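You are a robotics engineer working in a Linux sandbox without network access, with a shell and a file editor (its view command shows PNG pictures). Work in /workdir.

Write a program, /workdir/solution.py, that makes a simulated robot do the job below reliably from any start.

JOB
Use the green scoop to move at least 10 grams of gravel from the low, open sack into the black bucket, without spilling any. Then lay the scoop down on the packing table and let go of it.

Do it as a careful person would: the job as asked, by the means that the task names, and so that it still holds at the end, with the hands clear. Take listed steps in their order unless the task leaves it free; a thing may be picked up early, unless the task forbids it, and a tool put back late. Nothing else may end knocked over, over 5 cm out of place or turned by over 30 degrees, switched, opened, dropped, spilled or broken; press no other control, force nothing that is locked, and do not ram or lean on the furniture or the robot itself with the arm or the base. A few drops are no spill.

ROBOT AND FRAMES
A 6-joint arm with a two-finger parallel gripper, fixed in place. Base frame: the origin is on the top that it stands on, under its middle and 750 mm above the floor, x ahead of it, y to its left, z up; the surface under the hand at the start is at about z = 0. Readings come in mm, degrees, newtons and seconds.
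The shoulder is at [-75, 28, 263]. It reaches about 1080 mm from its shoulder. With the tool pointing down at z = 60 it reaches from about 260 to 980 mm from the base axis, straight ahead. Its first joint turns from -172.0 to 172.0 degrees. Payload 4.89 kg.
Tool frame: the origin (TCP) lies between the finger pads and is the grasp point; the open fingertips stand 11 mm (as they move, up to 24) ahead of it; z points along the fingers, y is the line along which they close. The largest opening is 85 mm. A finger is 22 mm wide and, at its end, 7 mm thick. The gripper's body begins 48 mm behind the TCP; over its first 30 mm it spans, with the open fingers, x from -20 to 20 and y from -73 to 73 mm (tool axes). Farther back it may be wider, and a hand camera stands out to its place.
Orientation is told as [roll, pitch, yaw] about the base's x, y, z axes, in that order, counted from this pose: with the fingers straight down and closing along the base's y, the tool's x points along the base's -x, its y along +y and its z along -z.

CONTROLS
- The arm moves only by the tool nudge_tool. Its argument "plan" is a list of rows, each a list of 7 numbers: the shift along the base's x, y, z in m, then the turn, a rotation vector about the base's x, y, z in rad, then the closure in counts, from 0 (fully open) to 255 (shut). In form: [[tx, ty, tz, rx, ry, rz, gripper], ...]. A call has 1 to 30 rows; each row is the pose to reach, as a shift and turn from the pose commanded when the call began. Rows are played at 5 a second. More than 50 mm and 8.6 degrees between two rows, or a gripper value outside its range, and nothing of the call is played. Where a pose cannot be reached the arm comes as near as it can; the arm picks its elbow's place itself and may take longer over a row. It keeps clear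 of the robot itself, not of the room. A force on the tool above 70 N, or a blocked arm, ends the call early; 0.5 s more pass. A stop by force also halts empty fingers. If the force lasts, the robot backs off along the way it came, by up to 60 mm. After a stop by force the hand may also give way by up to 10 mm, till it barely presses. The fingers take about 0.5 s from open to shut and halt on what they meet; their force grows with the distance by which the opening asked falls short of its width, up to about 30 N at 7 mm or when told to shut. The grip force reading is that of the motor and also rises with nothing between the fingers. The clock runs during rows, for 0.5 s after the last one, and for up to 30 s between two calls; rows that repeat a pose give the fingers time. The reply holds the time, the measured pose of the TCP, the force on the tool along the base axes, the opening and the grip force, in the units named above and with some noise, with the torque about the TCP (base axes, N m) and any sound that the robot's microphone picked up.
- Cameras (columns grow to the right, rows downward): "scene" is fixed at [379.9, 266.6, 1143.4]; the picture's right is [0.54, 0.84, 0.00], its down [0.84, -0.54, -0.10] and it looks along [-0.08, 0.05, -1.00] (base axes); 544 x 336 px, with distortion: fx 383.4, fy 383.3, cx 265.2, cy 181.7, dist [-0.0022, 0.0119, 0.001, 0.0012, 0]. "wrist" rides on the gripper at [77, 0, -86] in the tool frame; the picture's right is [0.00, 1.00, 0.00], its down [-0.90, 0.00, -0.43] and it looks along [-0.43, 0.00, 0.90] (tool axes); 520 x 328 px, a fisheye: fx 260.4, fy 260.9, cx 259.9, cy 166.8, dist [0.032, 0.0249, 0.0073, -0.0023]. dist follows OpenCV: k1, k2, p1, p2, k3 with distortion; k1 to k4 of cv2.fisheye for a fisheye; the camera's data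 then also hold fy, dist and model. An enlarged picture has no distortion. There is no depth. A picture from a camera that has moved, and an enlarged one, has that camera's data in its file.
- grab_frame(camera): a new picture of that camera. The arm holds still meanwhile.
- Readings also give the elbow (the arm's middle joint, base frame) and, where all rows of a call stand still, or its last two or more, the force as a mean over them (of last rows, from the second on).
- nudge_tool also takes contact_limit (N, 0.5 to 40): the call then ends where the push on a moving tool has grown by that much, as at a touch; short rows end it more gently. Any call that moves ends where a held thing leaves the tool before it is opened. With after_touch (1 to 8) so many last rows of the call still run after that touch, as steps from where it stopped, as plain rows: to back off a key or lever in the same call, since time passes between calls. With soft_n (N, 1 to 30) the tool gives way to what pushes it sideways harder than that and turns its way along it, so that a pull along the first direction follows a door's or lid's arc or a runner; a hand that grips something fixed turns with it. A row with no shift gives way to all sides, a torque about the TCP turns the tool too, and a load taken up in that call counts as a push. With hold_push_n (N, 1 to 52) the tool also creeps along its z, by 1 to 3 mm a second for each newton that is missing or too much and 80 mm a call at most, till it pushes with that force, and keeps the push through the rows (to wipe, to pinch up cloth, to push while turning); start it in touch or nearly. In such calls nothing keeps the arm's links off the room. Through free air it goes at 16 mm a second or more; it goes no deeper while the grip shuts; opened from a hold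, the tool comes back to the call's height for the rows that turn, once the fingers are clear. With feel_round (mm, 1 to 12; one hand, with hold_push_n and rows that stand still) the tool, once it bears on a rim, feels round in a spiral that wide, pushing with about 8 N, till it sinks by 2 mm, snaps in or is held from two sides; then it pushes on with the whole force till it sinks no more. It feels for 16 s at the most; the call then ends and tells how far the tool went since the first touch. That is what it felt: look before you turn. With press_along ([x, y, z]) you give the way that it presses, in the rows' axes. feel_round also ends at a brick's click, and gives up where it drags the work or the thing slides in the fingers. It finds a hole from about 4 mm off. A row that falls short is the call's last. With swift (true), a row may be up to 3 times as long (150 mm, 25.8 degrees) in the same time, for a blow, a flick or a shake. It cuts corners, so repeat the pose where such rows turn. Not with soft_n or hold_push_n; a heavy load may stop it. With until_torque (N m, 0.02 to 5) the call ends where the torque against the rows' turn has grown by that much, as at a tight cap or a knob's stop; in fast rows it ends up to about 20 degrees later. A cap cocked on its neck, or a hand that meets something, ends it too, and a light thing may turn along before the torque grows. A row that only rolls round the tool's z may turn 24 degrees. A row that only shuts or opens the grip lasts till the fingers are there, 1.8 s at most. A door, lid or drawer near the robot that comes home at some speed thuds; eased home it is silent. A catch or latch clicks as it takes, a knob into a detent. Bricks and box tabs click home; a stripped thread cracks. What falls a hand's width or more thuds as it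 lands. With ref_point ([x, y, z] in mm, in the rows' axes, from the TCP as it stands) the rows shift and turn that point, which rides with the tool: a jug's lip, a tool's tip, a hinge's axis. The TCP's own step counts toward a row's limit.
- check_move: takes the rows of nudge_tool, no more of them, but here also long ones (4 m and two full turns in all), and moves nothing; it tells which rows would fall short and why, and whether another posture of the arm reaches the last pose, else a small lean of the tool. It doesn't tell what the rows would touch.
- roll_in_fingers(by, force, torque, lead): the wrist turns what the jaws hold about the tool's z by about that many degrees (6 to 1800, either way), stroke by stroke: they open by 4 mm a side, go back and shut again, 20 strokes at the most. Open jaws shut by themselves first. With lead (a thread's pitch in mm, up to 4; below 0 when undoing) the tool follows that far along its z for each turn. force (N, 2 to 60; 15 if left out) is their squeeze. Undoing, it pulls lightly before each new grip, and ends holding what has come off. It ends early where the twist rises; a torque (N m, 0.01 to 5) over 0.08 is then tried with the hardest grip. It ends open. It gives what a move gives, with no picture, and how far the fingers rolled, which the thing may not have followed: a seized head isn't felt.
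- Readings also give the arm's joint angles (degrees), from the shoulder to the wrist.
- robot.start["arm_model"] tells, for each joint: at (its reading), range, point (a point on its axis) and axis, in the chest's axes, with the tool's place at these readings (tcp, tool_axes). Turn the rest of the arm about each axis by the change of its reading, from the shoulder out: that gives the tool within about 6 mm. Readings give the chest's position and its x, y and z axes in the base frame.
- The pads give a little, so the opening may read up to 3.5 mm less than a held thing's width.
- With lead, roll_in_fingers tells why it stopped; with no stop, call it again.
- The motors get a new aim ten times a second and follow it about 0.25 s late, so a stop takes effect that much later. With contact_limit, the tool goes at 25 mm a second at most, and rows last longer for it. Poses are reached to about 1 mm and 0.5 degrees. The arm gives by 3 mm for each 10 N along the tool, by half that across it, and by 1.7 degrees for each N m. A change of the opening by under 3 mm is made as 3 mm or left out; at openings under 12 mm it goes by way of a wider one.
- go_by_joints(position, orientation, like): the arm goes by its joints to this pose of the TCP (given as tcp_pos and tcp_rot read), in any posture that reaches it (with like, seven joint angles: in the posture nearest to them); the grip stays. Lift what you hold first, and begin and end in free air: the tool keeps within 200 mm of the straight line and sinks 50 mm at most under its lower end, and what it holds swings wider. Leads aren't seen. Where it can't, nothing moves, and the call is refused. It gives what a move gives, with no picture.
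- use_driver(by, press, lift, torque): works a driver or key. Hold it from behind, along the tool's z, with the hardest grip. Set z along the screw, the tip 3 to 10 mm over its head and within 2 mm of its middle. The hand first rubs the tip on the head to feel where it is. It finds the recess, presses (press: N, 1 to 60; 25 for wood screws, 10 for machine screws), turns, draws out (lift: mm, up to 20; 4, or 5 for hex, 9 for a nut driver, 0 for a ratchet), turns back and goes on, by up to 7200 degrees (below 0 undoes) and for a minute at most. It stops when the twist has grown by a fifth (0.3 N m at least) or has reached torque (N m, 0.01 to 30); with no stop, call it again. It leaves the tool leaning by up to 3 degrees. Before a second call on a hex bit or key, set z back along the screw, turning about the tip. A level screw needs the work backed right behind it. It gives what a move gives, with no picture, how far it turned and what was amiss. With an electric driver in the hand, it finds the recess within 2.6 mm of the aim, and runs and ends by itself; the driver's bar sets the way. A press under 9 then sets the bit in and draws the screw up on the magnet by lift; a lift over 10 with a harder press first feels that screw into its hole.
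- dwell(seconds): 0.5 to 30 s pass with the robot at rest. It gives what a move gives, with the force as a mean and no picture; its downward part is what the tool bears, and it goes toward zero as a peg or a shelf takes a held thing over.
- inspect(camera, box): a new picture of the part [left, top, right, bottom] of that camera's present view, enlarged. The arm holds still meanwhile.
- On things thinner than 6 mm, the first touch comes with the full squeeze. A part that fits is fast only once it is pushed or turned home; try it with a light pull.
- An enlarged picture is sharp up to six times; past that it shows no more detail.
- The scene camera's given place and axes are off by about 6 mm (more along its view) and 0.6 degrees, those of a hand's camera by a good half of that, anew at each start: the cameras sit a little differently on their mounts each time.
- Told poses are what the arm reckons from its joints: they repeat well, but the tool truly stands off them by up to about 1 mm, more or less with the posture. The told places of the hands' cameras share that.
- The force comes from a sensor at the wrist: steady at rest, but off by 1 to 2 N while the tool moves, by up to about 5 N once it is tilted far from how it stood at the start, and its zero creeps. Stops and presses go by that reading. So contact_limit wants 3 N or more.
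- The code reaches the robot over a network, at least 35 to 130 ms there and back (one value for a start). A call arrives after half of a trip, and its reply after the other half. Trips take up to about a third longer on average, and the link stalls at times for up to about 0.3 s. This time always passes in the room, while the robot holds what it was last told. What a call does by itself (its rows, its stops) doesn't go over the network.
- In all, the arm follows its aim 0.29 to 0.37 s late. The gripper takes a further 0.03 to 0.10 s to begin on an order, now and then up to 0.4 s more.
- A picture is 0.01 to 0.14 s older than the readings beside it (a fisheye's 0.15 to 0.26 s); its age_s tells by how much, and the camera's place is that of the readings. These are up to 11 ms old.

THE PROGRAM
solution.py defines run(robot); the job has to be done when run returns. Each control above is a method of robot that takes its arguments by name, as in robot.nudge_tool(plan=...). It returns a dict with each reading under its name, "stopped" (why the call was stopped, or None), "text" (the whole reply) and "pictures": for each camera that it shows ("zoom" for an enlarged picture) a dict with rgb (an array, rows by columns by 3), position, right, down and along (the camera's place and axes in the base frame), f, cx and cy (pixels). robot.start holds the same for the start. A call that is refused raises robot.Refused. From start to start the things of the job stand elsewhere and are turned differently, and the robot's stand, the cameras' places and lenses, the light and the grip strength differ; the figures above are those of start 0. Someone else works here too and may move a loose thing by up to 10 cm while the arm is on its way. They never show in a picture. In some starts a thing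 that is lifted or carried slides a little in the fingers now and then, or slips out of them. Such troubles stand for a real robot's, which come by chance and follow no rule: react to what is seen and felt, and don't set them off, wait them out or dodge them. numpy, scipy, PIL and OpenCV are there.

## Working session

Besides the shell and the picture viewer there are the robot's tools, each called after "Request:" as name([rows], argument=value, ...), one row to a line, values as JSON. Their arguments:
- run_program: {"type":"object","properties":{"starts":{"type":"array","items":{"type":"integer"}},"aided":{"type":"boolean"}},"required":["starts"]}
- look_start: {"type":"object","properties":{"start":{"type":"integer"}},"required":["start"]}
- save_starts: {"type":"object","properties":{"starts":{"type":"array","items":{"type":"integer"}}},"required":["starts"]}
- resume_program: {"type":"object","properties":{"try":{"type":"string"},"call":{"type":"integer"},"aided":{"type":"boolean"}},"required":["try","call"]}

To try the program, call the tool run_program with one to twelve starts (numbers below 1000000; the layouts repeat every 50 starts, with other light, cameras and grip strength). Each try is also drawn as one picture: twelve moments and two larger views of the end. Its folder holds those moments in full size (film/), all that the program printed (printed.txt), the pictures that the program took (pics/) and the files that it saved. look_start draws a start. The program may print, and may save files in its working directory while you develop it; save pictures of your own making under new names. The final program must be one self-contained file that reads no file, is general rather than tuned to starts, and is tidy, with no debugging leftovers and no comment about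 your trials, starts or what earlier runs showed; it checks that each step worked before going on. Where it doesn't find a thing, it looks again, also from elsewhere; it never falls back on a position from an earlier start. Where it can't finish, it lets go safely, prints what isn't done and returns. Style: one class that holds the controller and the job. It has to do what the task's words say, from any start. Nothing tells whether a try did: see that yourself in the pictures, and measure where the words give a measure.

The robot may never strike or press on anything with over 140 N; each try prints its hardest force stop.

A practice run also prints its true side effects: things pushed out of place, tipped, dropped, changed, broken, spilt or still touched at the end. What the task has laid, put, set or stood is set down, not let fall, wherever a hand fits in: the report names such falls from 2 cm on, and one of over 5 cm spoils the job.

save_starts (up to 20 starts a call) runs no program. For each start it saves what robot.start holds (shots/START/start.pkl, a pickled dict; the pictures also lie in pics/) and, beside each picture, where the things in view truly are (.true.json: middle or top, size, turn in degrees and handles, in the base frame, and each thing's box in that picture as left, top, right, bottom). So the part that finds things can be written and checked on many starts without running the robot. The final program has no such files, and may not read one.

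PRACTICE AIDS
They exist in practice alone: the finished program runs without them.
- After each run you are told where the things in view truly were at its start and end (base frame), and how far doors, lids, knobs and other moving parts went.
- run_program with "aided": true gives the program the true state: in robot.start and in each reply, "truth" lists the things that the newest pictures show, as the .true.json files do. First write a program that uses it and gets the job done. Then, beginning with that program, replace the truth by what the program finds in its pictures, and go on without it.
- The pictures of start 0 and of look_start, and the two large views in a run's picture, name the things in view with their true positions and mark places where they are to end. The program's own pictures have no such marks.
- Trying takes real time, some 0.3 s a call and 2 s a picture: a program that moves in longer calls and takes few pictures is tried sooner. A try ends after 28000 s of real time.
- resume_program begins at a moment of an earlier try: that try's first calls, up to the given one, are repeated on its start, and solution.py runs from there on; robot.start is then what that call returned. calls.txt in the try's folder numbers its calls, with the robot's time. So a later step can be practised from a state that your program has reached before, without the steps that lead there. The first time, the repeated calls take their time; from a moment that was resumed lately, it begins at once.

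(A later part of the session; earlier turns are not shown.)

```bash
cd /workdir; sed -n 1,520p dev/core.py
```

```text
"""Scoop gravel from the open sack into the black bucket, then lay the scoop down.

Lengths are in mm and angles in degrees. A pose is the row
[x, y, z, heading, pitch, roll]: the place of the TCP and the attitude of the scoop
(or of the empty hand, whose camera side faces the heading). Pitch is nose-down.
"""
from itertools import takewhile

import cv2
import numpy as np
from scipy.optimize import least_squares
from scipy.spatial.transform import Rotation

# The scoop's frame: origin on the table under its middle, x towards the lip, z up.
# Bowl sections: x, half width and height of the rim, half width and height of the floor.
BOWL = np.array([[-11, 28, 42, 20, 21], [-6, 33, 42, 25, 7], [5, 38, 42, 30, 1],
                 [25, 42, 41, 31, 0], [55, 42, 40, 31, 0], [80, 42, 37, 31, 0],
                 [100, 41, 30, 31, 0], [114, 40, 22, 30, 0], [127, 36, 7, 30, 3]], float)
NECK = [(-10, 20), (-28, 13)]
HANDLE = [(-20, 13), (-111, 16), (-119, 14), (-125, 8), (-127, 0)]
HANDLE_HEIGHTS = (35, 42)
GRIP_POINT = np.array([-46.0, 0.0, 34.0])
WALL_POINT = np.array([45.0, 40.0, 46.0])
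LIP = np.array([126.0, 0.0, 2.0])
HANDLE_OPENINGS = (24.0, 42.0)

# Under load the scoop turns in the fingers until, at this lean, its handle rests on the palm.
SEATED_LEAN = 57.0
GRIP_LEANS = (25, 18, 10, 0)
# An upright hand may grip this much higher to keep the forearm off the bucket.
GRIP_RISE = 6
# For [grip point, yaw, lean, roll]: how far a new grip may be off, and how far the jaws let it slide.
GRIP_TOLERANCE = np.array([16.0, 12.0, 22.0, 8.0, 9.0, 9.0])
GRIP_PLAY = np.array([80.0, 2.0, 45.0, 4.5, 80.0, 3.5])

BUCKET_HEIGHT, BUCKET_RADIUS = 210.0, 107.5
FARTHEST_SHIFT = 150
GRAVEL_LEVEL_GUESS = 120.0
STONE_GRAMS, STONE_AREA = 1.5, 45.0
WANTED_GRAMS, AIMED_GRAMS = 10.0, 12.0

# The lip's way while pouring: distance past the bucket's middle, height, pitch.
# The last stones leave the bowl only well past the vertical.
POUR_PATH = [(45, 290, 0), (45, 236, 12), (25, 226, 32), (0, 180, 60),
             (-15, 165, 90), (-25, 172, 110), (-30, 185, 128)]

OPEN, HALF_OPEN, SHUT = 0, 70, 255
LOOK_HEIGHT = 380.0
CARRY_HEIGHT = 310.0
CLEAR_HEIGHT = 245.0

# Speeds: mm and degrees per row.
FAST, STEADY, GENTLE, CREEP = (44, 7.5), (30, 6), (18, 4), (5, 2.5)

HAND_DOWN = np.diag([1.0, -1.0, -1.0])
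UP = np.array([0.0, 0.0, 1.0])
# Spheres (tool frame x, y, z, radius) that cover the gripper, its camera and the last link.
HAND_SPHERES = np.array([[0, 37, 4, 14], [0, -37, 4, 14], [0, 42, -28, 19], [0, -42, -28, 19],
                         [0, 50, -62, 21], [0, -50, -62, 21], [0, 0, -80, 40], [0, 0, -120, 42],
                         [0, 0, -160, 42], [0, 0, -200, 44], [0, 0, -242, 50], [0, 0, -270, 45],
                         [77, 0, -88, 28], [48, 0, -100, 20]], float)
# The robot keeps off its own body: the least angle of joint 2 over that of joint 1, and the elbow's most.
LEAST_LIFT = ([15, 33, 40, 50, 72, 120], [-45, -22, -18, -15.5, -15, 4.5])
MOST_BEND = 158.0
# What bounds the fingers in the wrist camera's view while they hold the handle.
FINGER_CORNERS = np.array([[11, 0, 24], [11, -35, -14], [11, 35, -14]], float)


# ---------------------------------------------------------------------------- geometry

def attitude(angles):
    """Rotation matrices for [heading, pitch, roll]; the pitch may go past the vertical."""
    return Rotation.from_euler("ZXY", np.asarray(angles, float)[..., [0, 2, 1]], degrees=True).as_matrix()


def direction(heading):
    angle = np.radians(heading)
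    return np.stack([np.cos(angle), np.sin(angle), np.zeros_like(angle)], -1)


def bearing(vector):
    return np.degrees(np.arctan2(vector[..., 1], vector[..., 0]))


def wrapped(angle):
    return (angle + 180.0) % 360.0 - 180.0


def between(poses, count):
    """A path with more poses filled in."""
    return np.vstack([np.linspace(a, b, count) for a, b in zip(poses, poses[1:])])


def raised(pose, height):
    """The same pose at another height."""
    return np.r_[pose[:2], height, pose[3:]]


def tool_pose(reading):
    turn = Rotation.from_euler("xyz", reading["tcp_rot"], degrees=True).as_matrix()
    return np.array(reading["tcp_pos"], float), turn @ np.diag([-1.0, 1.0, -1.0])


def level_grid(centre, half, step, height):
    """A square grid of points in a level plane; rows run along x, columns along y."""
    span = np.arange(-half, half + step / 2, step)
    x, y = np.meshgrid(centre[0] + span, centre[1] + span, indexing="ij")
    return np.stack([x, y, np.full_like(x, height)], -1)


def scoop_parts():
    """The scoop as convex point sets: two walls, floor with back, neck and handle."""
    side = np.array([[[x, rim_y, rim_z], [x, floor_y, floor_z],
                      [x, 0.75 * rim_y + 0.25 * floor_y, 0.3 * rim_z + 0.7 * floor_z]]
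                     for x, rim_y, rim_z, floor_y, floor_z in BOWL])
    mirror = np.array([1.0, -1.0, 1.0])
    wall = side.reshape(-1, 3)
    halves = [np.vstack([side[:, 1], side[:4].reshape(-1, 3)])]
    halves += [np.array([[x, y, z] for x, y in outline for z in HANDLE_HEIGHTS], float)
               for outline in (NECK, HANDLE)]
    return [wall, wall * mirror] + [np.vstack([half, half * mirror]) for half in halves]


SCOOP_PARTS = scoop_parts()
SCOOP_POINTS = np.vstack(SCOOP_PARTS)


# ---------------------------------------------------------------------------- cameras

def camera_axes(picture):
    u, _, vt = np.linalg.svd(np.array([picture["right"], picture["down"], picture["along"]], float))
    return u @ vt


def lens(picture):
    focal = np.array([picture["f"], picture.get("fy", picture["f"])], float)
    middle = np.array([picture["cx"], picture["cy"]], float)
    return focal, middle, np.array(picture.get("dist", np.zeros(5)), float)


def fisheye_gain(angle, k):
    return np.polyval([k[3], k[2], k[1], k[0], 1.0], angle * angle)


def project(picture, points):
    """Pixels of base-frame points; those far outside the view get a negative pixel."""
    focal, middle, k = lens(picture)
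    x, y, z = np.moveaxis((points - picture["position"]) @ camera_axes(picture).T, -1, 0)
    off_axis = np.maximum(np.hypot(x, y), 1e-9)
    angle = np.arctan2(off_axis, z)
    if picture.get("model") == "fisheye":
        scale = angle * fisheye_gain(angle, k) / off_axis
        flat, limit = np.stack([x * scale, y * scale], -1), 1.4
    else:
        x, y = x / np.maximum(z, 1.0), y / np.maximum(z, 1.0)
        r2 = x * x + y * y
        gain = np.polyval([k[4], k[1], k[0], 1.0], r2)
        flat, limit = np.stack([x * gain + 2 * k[2] * x * y + k[3] * (r2 + 2 * x * x),
                                y * gain + 2 * k[3] * x * y + k[2] * (r2 + 2 * y * y)], -1), 1.1
    return np.where((angle < limit)[..., None], flat * focal + middle, -10.0)


def sight_lines(picture, pixels):
    """Unit directions, in the camera's own axes, of an array of pixels."""
    focal, middle, k = lens(picture)
    flat = (np.asarray(pixels, float) - middle) / focal
    if picture.get("model") == "fisheye":
        radius = np.maximum(np.linalg.norm(flat, axis=1), 1e-9)
        angle = radius
        for _ in range(10):
            angle = radius / fisheye_gain(angle, k)
        return np.c_[flat * (np.sin(angle) / radius)[:, None], np.cos(angle)]
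    lines = np.c_[cv2.undistortPoints(flat[:, None], np.eye(3), k)[:, 0], np.ones(len(flat))]
    return lines / np.linalg.norm(lines, axis=1, keepdims=True)


def rectify(picture, grid):
    """The picture as it lies on a grid of points, and which of the points are in view."""
    pixels = project(picture, grid).astype(np.float32)
    seen = ((pixels > 1) & (pixels < np.array(picture["rgb"].shape[1::-1]) - 2)).all(-1)
    if "hidden" in picture:
        seen &= cv2.remap(picture["hidden"], pixels, None, cv2.INTER_NEAREST) == 0
    flat = cv2.remap(picture["rgb"].astype(np.float32), pixels, None, cv2.INTER_LINEAR,
                     borderMode=cv2.BORDER_REPLICATE)
    return flat, seen


def blur(image, sigma):
    return cv2.GaussianBlur(image.astype(np.float32), (0, 0), sigma)


def white_level(picture):
    return np.percentile(picture["rgb"].mean(2), 90)


def peak(score):
    return np.unravel_index(np.argmax(score), score.shape)


# ---------------------------------------------------------------------------- finding things

def green_tint(rgb):
    """Greenness, by a measure that a warm or cool colour cast leaves alone."""
    return np.log(rgb + 8) @ [-1, 2, -1]


def green_mask(picture):
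    rgb = blur(picture["rgb"], 0.7)
    tint = green_tint(rgb)
    mask = (tint > 0.22) & (tint < 0.75) & (rgb @ [-1, 2, -1] > 13) & (rgb[..., 1] > 0.9 * rgb[..., 2])
    return cv2.morphologyEx(mask.astype(np.uint8), cv2.MORPH_CLOSE, np.ones((3, 3), np.uint8))


def green_blobs(picture, least_width=1):
    brush = cv2.getStructuringElement(cv2.MORPH_ELLIPSE, (least_width, least_width))
    mask = cv2.morphologyEx(green_mask(picture), cv2.MORPH_OPEN, brush)
    contours, _ = cv2.findContours(mask, cv2.RETR_EXTERNAL, cv2.CHAIN_APPROX_NONE)
    return sorted((c for c in contours if cv2.contourArea(c) > 120), key=cv2.contourArea, reverse=True)


def filled(picture, contour):
    return cv2.drawContours(np.zeros(picture["rgb"].shape[:2], np.uint8), [contour], 0, 1, -1)


def notches(blob):
    """The deep gaps that have the blob to their left and right, as stones in the bowl leave them."""
    spanned = np.maximum.accumulate(blob, 1) & np.maximum.accumulate(blob[:, ::-1], 1)[:, ::-1]
    shallow = np.argmax(blob.any(1)) + 14
    spanned[:shallow] = blob[:shallow]
    return cv2.dilate(spanned - blob, np.ones((3, 3), np.uint8))


def edge_lines(picture, contour, ignored=None):
    """Sight lines along a blob's edge, leaving out where the picture's border cuts it."""
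    edge = contour[:, 0].astype(float)
    inside = ((edge > 1) & (edge < np.array(picture["rgb"].shape[1::-1]) - 2)).all(1)
    if ignored is not None:
        inside &= ignored[contour[:, 0, 1], contour[:, 0, 0]] == 0
    tangent = np.roll(edge, -3, 0) - np.roll(edge, 3, 0)
    tangent /= np.linalg.norm(tangent, axis=1, keepdims=True) + 1e-9
    edge = (edge + 0.5 * np.c_[-tangent[:, 1], tangent[:, 0]])[inside]
    return sight_lines(picture, edge[::max(1, len(edge) // 220)])


def outline_gaps(lines, turn, shift):
    """Signed angles (rad) from sight lines to the outline of a scoop posed in camera axes."""
    flat = lines[:, :2] / lines[:, 2:]
    gaps = []
    for part in SCOOP_PARTS:
        points = part @ turn.T + shift
        points = points[:, :2] / np.maximum(points[:, 2:], 5.0)
        hull = points[cv2.convexHull(points.astype(np.float32), returnPoints=False)[:, 0]]
        sides = np.roll(hull, -1, 0) - hull
        normals = np.c_[sides[:, 1], -sides[:, 0]] / (np.linalg.norm(sides, axis=1, keepdims=True) + 1e-12)
        gaps.append((flat @ normals.T - (hull * normals).sum(1)).max(1))
    return np.min(gaps, 0) * lines[:, 2] ** 1.5


def fit_outline(residuals, guess, bounds=(-np.inf, np.inf)):
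    """A robust fit that narrows from coarse to fine; residuals are in pixels."""
    for scale in (12.0, 3.0, 1.0):
        guess = least_squares(residuals, guess, bounds=bounds, loss="cauchy", f_scale=scale, max_nfev=20).x
    return guess


def scoop_silhouette(picture, turn, origin):
    mask = np.zeros(picture["rgb"].shape[:2], np.uint8)
    for part in SCOOP_PARTS:
        pixels = project(picture, part @ turn.T + origin)
        cv2.fillConvexPoly(mask, cv2.convexHull(np.round(pixels).astype(np.int32)), 1)
    return mask


def find_lying_scoop(picture):
    """The best match of a scoop that lies flat on the table: ([x, y, heading], overlap)."""
    axes, eye = camera_axes(picture), picture["position"]
    best = (None, 0.0)
    for contour in green_blobs(picture)[:4]:
        rays = sight_lines(picture, contour[:, 0]) @ axes
        if rays[:, 2].max() > -0.2:
            continue
        foot = (eye + rays * ((25.0 - eye[2]) / rays[:, 2:]))[:, :2].astype(np.float32)
        moments = cv2.moments(foot)
        if not 4000 < moments["m00"] < 30000:
            continue
        middle = np.array([moments["m10"], moments["m01"]]) / moments["m00"]
        long_way = np.degrees(0.5 * np.arctan2(2 * moments["mu11"], moments["mu20"] - moments["mu02"]))
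        blob = filled(picture, contour)
        if np.percentile(picture["rgb"][blob > 0, 1], 60) < 0.55 * white_level(picture):
            continue
        lines = edge_lines(picture, contour)

        def residuals(place):
            origin = np.array([place[0], place[1], 0.0])
            return picture["f"] * outline_gaps(lines, axes @ attitude([place[2], 0, 0]), axes @ (origin - eye))

        for heading in (long_way, long_way + 180):
            place = fit_outline(residuals, np.r_[middle - 25 * direction(heading)[:2], heading])
            model = scoop_silhouette(picture, attitude([place[2], 0, 0]), np.r_[place[:2], 0])
            overlap = (model & blob).sum() / (model | blob).sum()
            if overlap > best[1]:
                best = (place, overlap)
    return best


def locate_bucket(picture, centre, reach):
    """Where, within reach of a point, a dark disc with the bucket's rim fits best: (place, score)."""
    step, margin = 3, 123
    grid = level_grid(centre, reach + margin, step, BUCKET_HEIGHT - 2)
    image, seen = rectify(picture, grid)
    grey = image.mean(2)
    seen = cv2.erode(seen.astype(np.uint8), np.ones((3, 3), np.uint8))
    slope_x, slope_y = np.gradient(np.log(blur(grey, 2 / step) + 6), step)
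    weight = seen / (np.hypot(slope_x, slope_y) + 0.02)
    x, y, _ = np.moveaxis(level_grid((0, 0), margin, step, 0.0), -1, 0)
    radius = np.hypot(x, y) + 1e-3
    ring = np.exp(-((radius - BUCKET_RADIUS) / 5) ** 2)
    ring /= ring.sum()
    disc = (radius < BUCKET_RADIUS - 7) / (radius < BUCKET_RADIUS - 7).sum()

    def spread(values, kernel):
        return cv2.filter2D(values.astype(np.float32), -1, kernel, borderType=cv2.BORDER_CONSTANT)

    least_rim, least_disc = (0.4, 0.1) if "hidden" in picture else (1.0, 0.3)
    rim = spread(slope_x * weight, ring * x / radius) + spread(slope_y * weight, ring * y / radius)
    dark = spread(np.clip((0.30 - grey / white_level(picture)) / 0.12, 0, 1) * seen, disc)
    score = rim / np.maximum(spread(seen, ring), least_rim) * dark / np.maximum(spread(seen, disc), least_disc)
    best = peak(score * (np.linalg.norm(grid[..., :2] - centre[:2], axis=2) <= reach))
    return grid[best], score[best]


def graininess(picture, grid, step):
    """Strong, greyish, stone-sized texture without a direction; about 0.12 on bare gravel."""
    image, seen = rectify(picture, grid)
    grey = image.mean(2)
    detail = blur(grey, 1.5 / step) - blur(grey, 6 / step)
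    slope_x, slope_y = np.gradient(detail)
    xx, yy, xy = (blur(v, 12 / step) for v in (slope_x ** 2, slope_y ** 2, slope_x * slope_y))
    roundness = 1 - np.hypot(xx - yy, 2 * xy) / (xx + yy + 1e-6)
    contrast = blur(np.minimum(np.abs(detail) / (blur(grey, 15 / step) + 25), 0.2), 8 / step)
    colour = blur(np.ptp(image, axis=2), 8 / step) / (blur(grey, 8 / step) + 25)
    return seen * contrast * np.clip(roundness / 0.6, 0, 1) * np.clip((0.4 - colour) / 0.15, 0, 1)


def gravel_candidates(picture):
    """Places that may be the sack's mouth, as (score, point)."""
    grid = level_grid((100, 0), 900, 3, GRAVEL_LEVEL_GUESS)
    score = cv2.blur(graininess(picture, grid, 3), (57, 57))
    image, seen = rectify(picture, grid)
    found = []
    while score.max() > 0.065:
        best = peak(score)
        distance = np.linalg.norm(grid - grid[best], axis=2)
        grey = image[(distance < 65) & seen].mean(1)
        skew = np.mean((grey - grey.mean()) ** 3) / grey.std() ** 3
        # Crumpled foil is as busy as gravel, but mostly dark with a few bright glints.
        found.append((score[best] * (0.5 if skew > 0.95 else 1.0), grid[best]))
        score[distance < 220] = 0
    return found


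def surface_height(pictures, centre):
    """Height of the textured surface at a point, from two views: (height, agreement)."""
    def agreement(height):
        patch = level_grid(centre, 50, 1.25, height)
        a, b = (rectify(picture, patch)[0].mean(2) for picture in pictures)
        a, b = a - blur(a, 6), b - blur(b, 6)
        return (a * b).sum() / (np.sqrt((a * a).sum() * (b * b).sum()) + 1e-6)

    heights = np.arange(20.0, 220.0, 1.5)
    scores = [agreement(height) for height in heights]
    return heights[np.argmax(scores)], max(scores)


def measure_mouth(pictures, guess, base):
    """The sack's mouth from two close views, or None if it is not there."""
    level, agreement = surface_height(pictures, guess)
    if agreement < 0.25 or not 50 < level < 200:
        return None
    step = 2.0
    grid = level_grid(guess, 300, step, level + 6)
    grain = np.max([graininess(picture, grid, step) for picture in pictures], 0)
    mask = (grain > 0.55 * np.percentile(grain[125:176, 125:176], 75)).astype(np.uint8)
    mask = cv2.morphologyEx(mask, cv2.MORPH_OPEN, cv2.getStructuringElement(cv2.MORPH_ELLIPSE, (35, 35)))
    contours, _ = cv2.findContours(mask, cv2.RETR_EXTERNAL, cv2.CHAIN_APPROX_NONE)
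    if not contours:
        return None
    edge = max(contours, key=cv2.contourArea)[:, 0]
    moments = cv2.moments(grid[edge[:, 1], edge[:, 0], :2].astype(np.float32))
    spread, ways = np.linalg.eigh(np.array([[moments["mu20"], moments["mu11"]],
                                            [moments["mu11"], moments["mu02"]]]) / moments["m00"])
    half_depth, half_length = 2 * np.sqrt(spread)
    if half_depth < 70 or half_length < 110:
        return None
    centre = np.array([moments["m10"], moments["m01"]]) / moments["m00"]
    back = ways[:, 0] * np.sign(ways[:, 0] @ (centre - base[:2]))
    return {"centre": np.r_[centre, surface_height(pictures, centre)[0]], "back": bearing(back),
            "half": np.array([half_depth, half_length])}


def grams_in_bowl(picture, turn, origin):
    """The gravel seen on the floor of a scoop in this pose; a heap counts for less than it is."""
    step = 0.5
    floor = level_grid((62, 0), 45, step, 7.0)[:, 30:-30]
    image, seen = rectify({key: picture[key] for key in picture if key != "hidden"}, floor @ turn.T + origin)
    tint = green_tint(blur(image, 1))
    stony = (tint < min(0.19, 0.55 * np.percentile(tint, 90))) & seen
    stony = cv2.morphologyEx(stony.astype(np.uint8), cv2.MORPH_OPEN, np.ones((5, 5), np.uint8), borderValue=0)
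    return STONE_GRAMS * stony.sum() * step ** 2 / STONE_AREA


def grams_in_bucket(picture, bucket):
    """The gravel seen on the bucket's dark bottom, counted stone by stone."""
    grid = level_grid(bucket, 95, 0.5, 8.0)
    image, seen = rectify(picture, grid)
    grey = np.log(blur(image.mean(2), 2) + 6)
    ground = cv2.morphologyEx(grey, cv2.MORPH_OPEN, cv2.getStructuringElement(cv2.MORPH_ELLIPSE, (31, 31)))
    glint = blur(grey - ground, 3)
    tops = (glint == cv2.dilate(glint, np.ones((15, 15), np.uint8))) & (glint > 0.2)
    return STONE_GRAMS * (tops & seen & (np.linalg.norm(grid[..., :2] - bucket[:2], axis=2) < 92)).sum()


# ---------------------------------------------------------------------------- the job

class GravelJob:
    """The arm's controller and the steps of the job."""

    def __init__(self, robot):
        self.robot = robot
        self.reading = robot.start
        self.position, self.rotation = tool_pose(robot.start)
        self.closure = OPEN
        self.read_arm_model()
        wrist = robot.start["pictures"]["wrist"]
        self.camera_turn = camera_axes(wrist) @ self.rotation
        self.camera_place = self.rotation.T @ (wrist["position"] - self.position)
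        self.grip_point = None      # the TCP in the scoop's frame, while the scoop is held
        self.lean = 0.0             # how far the hand leans back from the held scoop's upright
        self.held_fit = self.fit_bias = None
        self.scoop = self.bucket = self.sack = None
        self.load = 0.0             # grams seen in the scoop
        self.delivered = 0.0        # grams seen in the bucket
        self.laid_down = False
        self.load_lost = False

    # ------------------------------------------------------------------ arm model

    def read_arm_model(self):
        model = self.robot.start["arm_model"]
        points = np.array(model["point"], float) + self.robot.start["chest position"]
        axes = np.array(model["axis"], float)
        self.base = points[0]
        side = axes[1]
        forward = np.cross(side, UP)
        in_plane = (points - self.base) @ np.array([forward, UP]).T
        self.upper_arm = np.linalg.norm(in_plane[3] - in_plane[1])
        self.forearm = np.linalg.norm(in_plane[4] - in_plane[3])
        self.wrist_link = abs((points[6] - points[5]) @ axes[5])
        self.shoulder_offset = (points[1] - self.base) @ side
        self.side_offset = (points[6] - self.base) @ side
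        tcp = np.array(model["tcp"], float) + self.robot.start["chest position"]
        self.hand_length = (tcp - points[5]) @ axes[6]
        self.joint_range = np.delete(np.array(model["range"], float), 2, axis=0)

    def solve_arm(self, poses):
        """Joint angles (elbow up, wrist down) and spheres that cover the arm, for each pose."""
        poses = np.atleast_2d(poses)
        tool = self.tool_axes(poses)
        along = tool[:, :, 2]
        wrist = poses[:, :3] - self.hand_length * along
        reach = np.maximum(np.linalg.norm((wrist - self.base)[:, :2], axis=1), self.side_offset)
        swing = np.radians(bearing(wrist - self.base)) - np.arcsin(self.side_offset / reach)
        forward = np.c_[np.cos(swing), np.sin(swing), np.zeros(len(swing))]
        side = np.cross(UP, forward)
        link = np.cross(along, side)
        link /= np.linalg.norm(link, axis=1, keepdims=True)
        knee = wrist - self.wrist_link * link
        out, height = ((knee - self.base) * forward).sum(1), knee[:, 2] - self.base[2]
        upper, fore = self.upper_arm, self.forearm
        bend = np.arccos(np.clip((out ** 2 + height ** 2 - upper ** 2 - fore ** 2) / (2 * upper * fore), -1, 1))
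        lift = np.arctan2(out, height) - np.arctan2(fore * np.sin(bend), upper + fore * np.cos(bend))
        joints = np.degrees(np.c_[
            swing, lift, bend,
            (lift + bend + np.pi - np.arctan2((link * forward).sum(1), link[:, 2])) % (2 * np.pi) - np.pi / 2,
            np.arccos((along * side).sum(1)),
            np.arctan2((tool[:, :, 1] * link).sum(1), -(tool[:, :, 0] * link).sum(1))])
        elbow = self.base + upper * (np.sin(lift)[:, None] * forward + np.cos(lift)[:, None] * UP)
        forearm_end = knee - self.side_offset * side
        links = [wrist - d * link for d in (50, 100, 135)] + [knee - d * side for d in (50, 90, 130, 165)]
        links += [forearm_end + share * (elbow - forearm_end) for share in (-0.06, 0.15, 0.3, 0.5)]
        centres = np.concatenate([poses[:, None, :3] + HAND_SPHERES[:, :3] @ tool.transpose(0, 2, 1),
                                  np.stack(links, 1)], 1)
        return joints, centres, np.r_[HAND_SPHERES[:, 3], np.full(len(links), 47.0)]

    def body_room(self, poses):
        """Roughly how much nearer to the base each pose may lie before the arm meets the robot itself."""
        joints, centres, _ = self.solve_arm(poses)
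        upper_arm = attitude(joints[:, :3] * [1, 1, 0])
        hand = (centres[:, :len(HAND_SPHERES)] - self.base) @ upper_arm
        hand_gap = np.hypot(hand[..., 0], hand[..., 1] - self.shoulder_offset) - HAND_SPHERES[:, 3]
        return np.minimum.reduce([hand_gap.min(1) - 85, 7 * (MOST_BEND - joints[:, 2]),
                                  7 * (joints[:, 1] - np.interp(joints[:, 0], *LEAST_LIFT))])

    def bucket_gap(self, points):
        """Distance from the bucket, taken as solid and with its bail hanging at any side."""
        radius = np.linalg.norm(points[..., :2] - self.bucket[:2], axis=-1)
        z = points[..., 2]
        body = np.hypot(np.maximum(radius - 82 - 0.1 * z, 0), np.maximum(z - BUCKET_HEIGHT, 0))
        rim = np.hypot(np.maximum(radius - BUCKET_RADIUS - 15, 0), np.maximum(np.abs(z - 191) - 20, 0))
        return np.minimum(body, rim)

    def in_sack_frame(self, points):
        """Points relative to the middle of the gravel, x towards the wall behind the sack."""
        return (points - self.sack["centre"]) @ attitude([self.sack["back"], 0, 0])

    def sack_gap(self, points, skirt):
        """Distance from the sack, which bulges by the skirt beyond its mouth."""
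        local = self.in_sack_frame(points)
        beyond = np.concatenate([np.abs(local[..., :2]) - self.sack["half"] - skirt, local[..., 2:] - 20], -1)
        return np.linalg.norm(np.maximum(beyond, 0), axis=-1)
```

```bash
cd /workdir; sed -n 520,860p dev/core.py
```

```text
        return np.linalg.norm(np.maximum(beyond, 0), axis=-1)

    def clearance(self, poses, body_slack=0.0):
        """The least room that the arm has in these poses; very low if a joint can't follow."""
        joints, centres, radii = self.solve_arm(poses)
        spare = np.minimum(joints - self.joint_range[:, 0], self.joint_range[:, 1] - joints).min(0)
        jumps = np.abs(np.diff(joints, axis=0)) > 90
        if (spare < [3, 3, 8, 3, 12, 2]).any() or joints[:, 4].min() < 15 or jumps.any():
            return -1000.0
        wall = 50 - self.in_sack_frame(centres)[..., 0]
        gaps = np.minimum.reduce([self.bucket_gap(centres), self.sack_gap(centres, 30), wall]) - radii
        return min(gaps.min(), self.body_room(poses).min() + body_slack)

    def scoop_clearance(self, poses):
        """The least room between the held scoop and the bucket or the sack in these poses."""
        if self.grip_point is None:
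            return np.inf
        poses = np.atleast_2d(poses)
        points = poses[:, None, :3] + (SCOOP_POINTS - self.grip_point) @ attitude(poses[:, 3:]).transpose(0, 2, 1)
        return min(self.bucket_gap(points).min(), self.sack_gap(points, 60).min())

    # ------------------------------------------------------------------ moving

    def tool_axes(self, poses):
        return attitude(poses[..., 3:] - [0, self.lean, 0]) @ HAND_DOWN

    def unwound(self, pose):
        """The pose with its heading counted the way the wrist has to wind to get there."""
        joints = self.solve_arm(pose)[0][0]
        pose = np.array(pose, float)
        pose[3] += 360 * np.round((joints[0] + 180 - joints[5] - pose[3]) / 360)
        return pose

    def pose(self):
        heading, roll, pitch = Rotation.from_matrix(self.rotation @ HAND_DOWN).as_euler("ZXY", degrees=True)
        return self.unwound(np.r_[self.position, heading, pitch + self.lean, roll])

    def lip_pose(self, lip, heading, pitch, roll=0.0):
        """The pose that puts the held scoop's lip at this point."""
        return np.r_[lip + attitude([heading, pitch, roll]) @ (self.grip_point - LIP), heading, pitch, roll]

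    def scoop_height(self):
        """How far the underside of the held scoop's middle is above the table."""
        return (self.position - attitude(self.pose()[3:]) @ self.grip_point)[2]

    def scoop_in_view(self):
        """The held scoop's axes and origin in the base frame, as the wrist camera has them."""
        turn = self.rotation @ HAND_DOWN @ attitude(self.held_fit[3:])
        return turn, self.position - turn @ self.held_fit[:3]

    def rows(self, poses):
        """The plan for these poses; its turns go on counting past half a turn."""
        turns = Rotation.from_matrix(self.tool_axes(poses) @ self.rotation.T).as_rotvec()
        for before, turn in zip(turns, turns[1:]):
            if np.linalg.norm(turn - before) > np.pi:
                turn *= 1 - 2 * np.pi / np.linalg.norm(turn)
        return np.c_[(poses[:, :3] - self.position) / 1000, turns, np.full(len(poses), self.closure)].tolist()

    def play(self, poses, **options):
        """One call of the arm. Returns why it ended early, or None."""
        self.reading = self.robot.nudge_tool(plan=self.rows(poses), **options)
        trouble = self.reading["stopped"] or ("out of reach" if "out of reach" in self.reading["text"] else None)
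        if trouble:
            self.position, self.rotation = tool_pose(self.reading)
        else:
            self.position, self.rotation = poses[-1, :3], self.tool_axes(poses[-1])
        if self.grip_point is not None and not self.holding():
            self.scoop, self.grip_point, self.lean = None, None, 0.0
            self.forfeit_load()
            raise RuntimeError("the scoop has left the fingers")
        return trouble

    def forfeit_load(self):
        """Note that whatever was in the scoop has not gone into the bucket."""
        self.load_lost |= self.load >= STONE_GRAMS
        self.load = 0.0

    def follow(self, waypoints, speed, **options):
        """Go through the waypoints, easing in and out. Returns why it ended early, or None."""
        path = np.array([self.pose()] + [self.unwound(pose) for pose in waypoints])
        steps = np.diff(path, axis=0)
        cost = np.maximum(np.linalg.norm(steps[:, :3], axis=1) / speed[0],
                          (np.hypot(steps[:, 3], steps[:, 4]) + np.abs(steps[:, 5])) / speed[1])
        clock = np.r_[0, np.cumsum(cost + 1e-6)]
        calls = int(np.ceil(clock[-1] / 26))
        count = int(np.ceil(clock[-1] / calls)) + 2
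        pace = np.minimum(np.minimum(np.arange(1, count + 1), np.arange(count, 0, -1)), 3)
        shares = np.r_[np.cumsum(pace) / pace.sum(), 1.0]
        for call in range(calls):
            times = (call + shares) * clock[-1] / calls
            trouble = self.play(np.array([np.interp(times, clock, column) for column in path.T]).T, **options)
            if trouble:
                return trouble
        return None

    def move(self, waypoints, speed):
        trouble = self.follow(waypoints, speed)
        if trouble:
            raise RuntimeError(f"a move ended early ({trouble})")

    def eased(self, poses, room=28.0):
        """The nearest poses that keep the arm off the robot's body and the wrist off its end stops."""
        poses = np.array(poses, float)
        outward = direction(np.minimum(bearing(poses[:, :3] - self.base), 80))
        for _ in range(10):
            poses[:, :3] += 0.7 * np.clip(room - self.body_room(poses), 0, 60)[:, None] * outward
        joints = self.solve_arm(poses)[0]
        twist = joints[:, 5] + 360 * np.round((joints[:, 0] + 180 - poses[:, 3] - joints[:, 5]) / 360)
        poses[:, 3] += twist - np.clip(twist, -168, 168)
        return poses

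    def aloft(self, poses, room=28.0):
        """The poses raised so that the hand passes over everything, and the scoop too, should it tip."""
        poses = np.array(poses, float)
        poses[:, 2] = np.maximum(poses[:, 2], CARRY_HEIGHT)
        if self.grip_point is not None:
            tipped = attitude(poses[:, 3:] + [0, max(SEATED_LEAN - self.lean, 0), 0])
            lowest = (tipped[:, 2] @ (SCOOP_POINTS - self.grip_point).T).min(1)
            poses[:, 2] = np.maximum(poses[:, 2], CLEAR_HEIGHT - lowest)
        return self.eased(poses, room)

    def route(self, goal, onward=()):
        """A high way to the goal such that the robot can follow it and the onward poses, or None."""
        for room in (28, 80):
            ends = self.aloft([self.pose(), self.unwound(goal)], room)
            way = [*self.aloft(np.linspace(*ends, 16), room), goal]
            # A rotation vector of nearly a full turn has no steady axis, so the check stops before that.
            rows = takewhile(lambda row: np.linalg.norm(row[3:6]) < 5.3, self.rows(np.array([*way, *onward])))
            if "short" not in self.robot.check_move(plan=list(rows))["text"]:
                return way
        return None

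    def travel(self, goals, speed):
        """Go to the first of these goals that is in reach; False if none is."""
        for goal in np.atleast_2d(goals):
            way = self.route(goal)
            if way is not None:
                self.move(way, speed)
                return True
        return False

    def go(self, goals, speed):
        if not self.travel(goals, speed):
            raise RuntimeError("a pose is out of reach")

    def way_down(self, pose):
        """The room on, and the poses of, a way down to a low pose, wide of the bucket's rim."""
        away = direction(bearing(pose[:3] - self.bucket))
        best = None
        for berth in (0, 20, 40):
            way = np.tile(self.unwound(pose), (5, 1))
            way[:, :3] += np.outer([130, 130, 60, 25, 0], UP) + np.outer([1, 1, 0.6, 0, 0], berth * away)
            way[:3] = [*self.aloft(way[:1]), *self.eased(way[1:3], 50)]
            room = min(self.clearance(between(way, 5)), self.scoop_clearance(between(way[:3], 8)))
            if best is None or min(room, 25) > min(best[0], 25) + 2:
                best = (room, way)
        return best

    def rise(self):
        """Lift the hand, and what it holds, above everything on the table."""
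        here = self.pose()
        self.move(self.way_down(here)[1][-2::-1] if here[2] < 170 else self.aloft([here]), STEADY)

    def set_fingers(self, closure):
        self.closure = closure
        self.play(np.tile(self.pose(), (4, 1)))

    def holding(self):
        return HANDLE_OPENINGS[0] < self.reading["opening"] < HANDLE_OPENINGS[1]

    # ------------------------------------------------------------------ looking

    def look(self, camera):
        """A new picture; with the scoop in hand, what it and the fingers hide is marked."""
        picture = dict(self.robot.grab_frame(camera=camera)["pictures"][camera])
        if camera == "wrist" and self.grip_point is not None:
            hidden = cv2.dilate(scoop_silhouette(picture, *self.scoop_in_view()), np.ones((13, 13), np.uint8))
            tips, left, right = project(picture, self.position + FINGER_CORNERS @ self.rotation.T).astype(int)
            hidden[tips[1]:, left[0]:right[0]] = 1
            hidden[left[1]:] = 1
            picture["hidden"] = hidden
        return picture

    def view_pose(self, target, height, angles, pixel_angles=(0, -8)):
        """The pose at this height and attitude that shows the target so far right and down."""
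        tool = self.tool_axes(np.r_[0, 0, 0, angles])
        sight = tool @ self.camera_turn.T @ np.r_[np.tan(np.radians(pixel_angles)), 1]
        offset = tool @ self.camera_place
        eye = target + sight * (height + offset[2] - target[2]) / sight[2]
        return np.r_[eye - offset, angles]

    def find_bucket(self, picture, least_score=0.4, slack=35.0):
        """Update the bucket's place, if it is off by more than the slack; False if it isn't seen."""
        centre, reach = (self.base, 810) if self.bucket is None else (self.bucket, FARTHEST_SHIFT)
        place, score = locate_bucket(picture, centre, reach)
        if score < least_score:
            return False
        if self.bucket is None or np.linalg.norm(place - self.bucket) > slack:
            self.bucket = place
        return True

    def watch_bucket(self, picture):
        """Notice if the bucket has been moved: in this picture, or else in the scene camera's."""
        if not self.find_bucket(picture):
            self.find_bucket(self.look("scene"))

    def find_scoop(self, picture, least_overlap):
        """Take the lying scoop's place from the picture; False if it doesn't show it."""
        place, overlap = find_lying_scoop(picture)
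        self.scoop = place if overlap >= least_overlap else None
        return self.scoop is not None

    def view_from_above(self, target, height):
        """Bring the empty hand's camera over a point; False if it can't get there."""
        return self.travel([self.view_pose(target, height, [bearing(self.base - target), pitch, 0])
                            for pitch in (-20, -35, 0)], FAST)

    def inspect_bucket(self):
        """Measure the bucket from straight above; False if it is not there."""
        for _ in range(3):
            guess = self.bucket
            if not (self.view_from_above(guess, LOOK_HEIGHT + 20) and self.find_bucket(self.look("wrist"), 0.25, 0)):
                break
            if np.linalg.norm(self.bucket - guess) < 45:
                return True
        self.bucket = None
        return False

    def inspect_sack(self, guess):
        """Measure the sack's mouth from two places in front of it; None if it is not there."""
        heading = bearing(self.base - guess)
        pose = self.view_pose(guess, LOOK_HEIGHT - 20, [heading, 10, 0])
        pictures = []
        for shift in (-40, 40):
            if not self.travel(pose + np.r_[shift * direction(heading + 90), 0, 0, 0], FAST):
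                return None
            pictures.append(self.look("wrist"))
        return measure_mouth(pictures, guess, self.base)

    def inspect_scoop(self, guess):
        """Measure the lying scoop from straight above; False if it is not there."""
        if not self.view_from_above(np.r_[guess[:2], 20], LOOK_HEIGHT - 50):
            return False
        picture = self.look("wrist")
        self.watch_bucket(picture)
        return self.find_scoop(picture, 0.7)

    def lookouts(self):
        """Where to look from: here first, then from places on an arc round the base."""
        yield
        first = bearing(self.position - self.base)
        for swing in (45, -45, 90, -90, 0):
            azimuth = np.clip(first + swing, -30, 115)
            if self.travel(np.r_[raised(self.base + 450 * direction(azimuth), 450), azimuth + 180, -10, 0], FAST):
                yield

    def survey(self):
        """Find the sack and the bucket."""
        tried = []
        for _ in self.lookouts():
            pictures = [self.look("scene"), self.look("wrist")]
            if not any(self.find_bucket(picture, 0.3) and self.inspect_bucket() for picture in pictures):
                continue
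            found = [candidate for picture in pictures for candidate in gravel_candidates(picture)]
            for _, guess in sorted(found, key=lambda candidate: -candidate[0]):
                if np.linalg.norm(guess - self.bucket) < 650 and all(np.linalg.norm(guess - t) > 40 for t in tried):
                    tried.append(guess)
                    self.sack = self.inspect_sack(guess)
                    if self.sack is not None:
                        return
        raise RuntimeError("the sack or the bucket was not found")

    def search_scoop(self):
        """Find the scoop and stop where the wrist camera shows it well."""
        for _ in self.lookouts():
            for camera in ("scene", "wrist"):
                if self.find_scoop(self.look(camera), 0.55) and self.inspect_scoop(self.scoop):
                    return
        raise RuntimeError("the scoop was not found lying on the table")

    # ------------------------------------------------------------------ taking the scoop

    def on_scoop(self, point):
        """Where a point of the lying scoop is."""
        return np.r_[self.scoop[:2], 0] + attitude([self.scoop[2], 0, 0]) @ point

    def best_way_down(self, choices):
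        """The way to the best of these (pose, bonus) by its bonus and room; None if none is in reach."""
        plans = [(*self.way_down(pose), bonus) for pose, bonus in choices]
        for room, way, _ in sorted(plans, key=lambda plan: -min(plan[0], 16) - 3 * min(plan[0], 4) - plan[2]):
            if room > -5 and self.route(way[1], way[2:]):
                return way
        return None

    def plan_grip(self):
        """The way down to the handle, with the hand leaning back so that it sees the bowl."""
        grips = [(lean, 0) for lean in GRIP_LEANS] + [(0, GRIP_RISE)]
        return self.best_way_down([(np.r_[self.on_scoop(GRIP_POINT + rise * UP), self.scoop[2] + skew, -lean, 0],
                                    0.3 * lean - abs(skew) - 1.5 * rise)
                                   for lean, rise in grips for skew in (0, -4, 4, -8, 8)])

    def slide_into_open(self):
        """Pinch a wall of the bowl and slide the scoop away from the base and the bucket."""
        way = self.best_way_down([(np.r_[self.on_scoop(WALL_POINT * [1, side, 1]), self.scoop[2] + turn, pitch, 0],
                                   -0.2 * abs(pitch))
                                  for side in (1, -1) for turn in (0, 180) for pitch in (0, 20, -20, 35, -35)])
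        if way is None:
            raise RuntimeError("the scoop is out of reach")
        goal = max(self.resting_places(), key=lambda place: min(np.linalg.norm(place[:2] - self.bucket[:2]),
                                                                np.linalg.norm(place[:2] - self.base[:2]) - 200))
        shift = goal[:2] - self.scoop[:2]
        shift *= 120 / max(np.linalg.norm(shift), 120)
        self.closure, self.scoop = HALF_OPEN, None
        self.go(way[1], FAST)
        if not self.follow(way[2:], GENTLE, contact_limit=12):
            self.set_fingers(SHUT)
            self.follow([way[-1] + np.r_[shift, 0, 0, 0, 0]], GENTLE, contact_limit=12)

    def approach_handle(self, way):
        """Come down to the handle, looking again on the way; False if the scoop has moved."""
        self.closure = HALF_OPEN
        self.go(way[1], FAST)
        for stage, slack in ((2, 22), (3, 12), (4, 12)):
            before = self.scoop
            if not self.find_scoop(self.look("wrist"), 0.7):
                return False
            shift, turn = self.scoop[:2] - before[:2], wrapped(self.scoop[2] - before[2])
            if np.linalg.norm(shift) > slack or abs(turn) > 5:
                return False
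            way[:, :2] += shift + GRIP_POINT[0] * (direction(self.scoop[2]) - direction(before[2]))[:2]
            if self.follow([way[stage]], GENTLE, **({"contact_limit": 12} if stage > 2 else {})):
                return False
        return True

    def fit_held_scoop(self, picture, guess, usual, play):
        """How the scoop sits in the hand, as [grip point, yaw, lean, roll], and how well that fits."""
        blobs = green_blobs(picture, least_width=9)
        lines = edge_lines(picture, blobs[0], notches(filled(picture, blobs[0]))) if blobs else []
        if len(lines) < 60:
            return guess, 0.0
```

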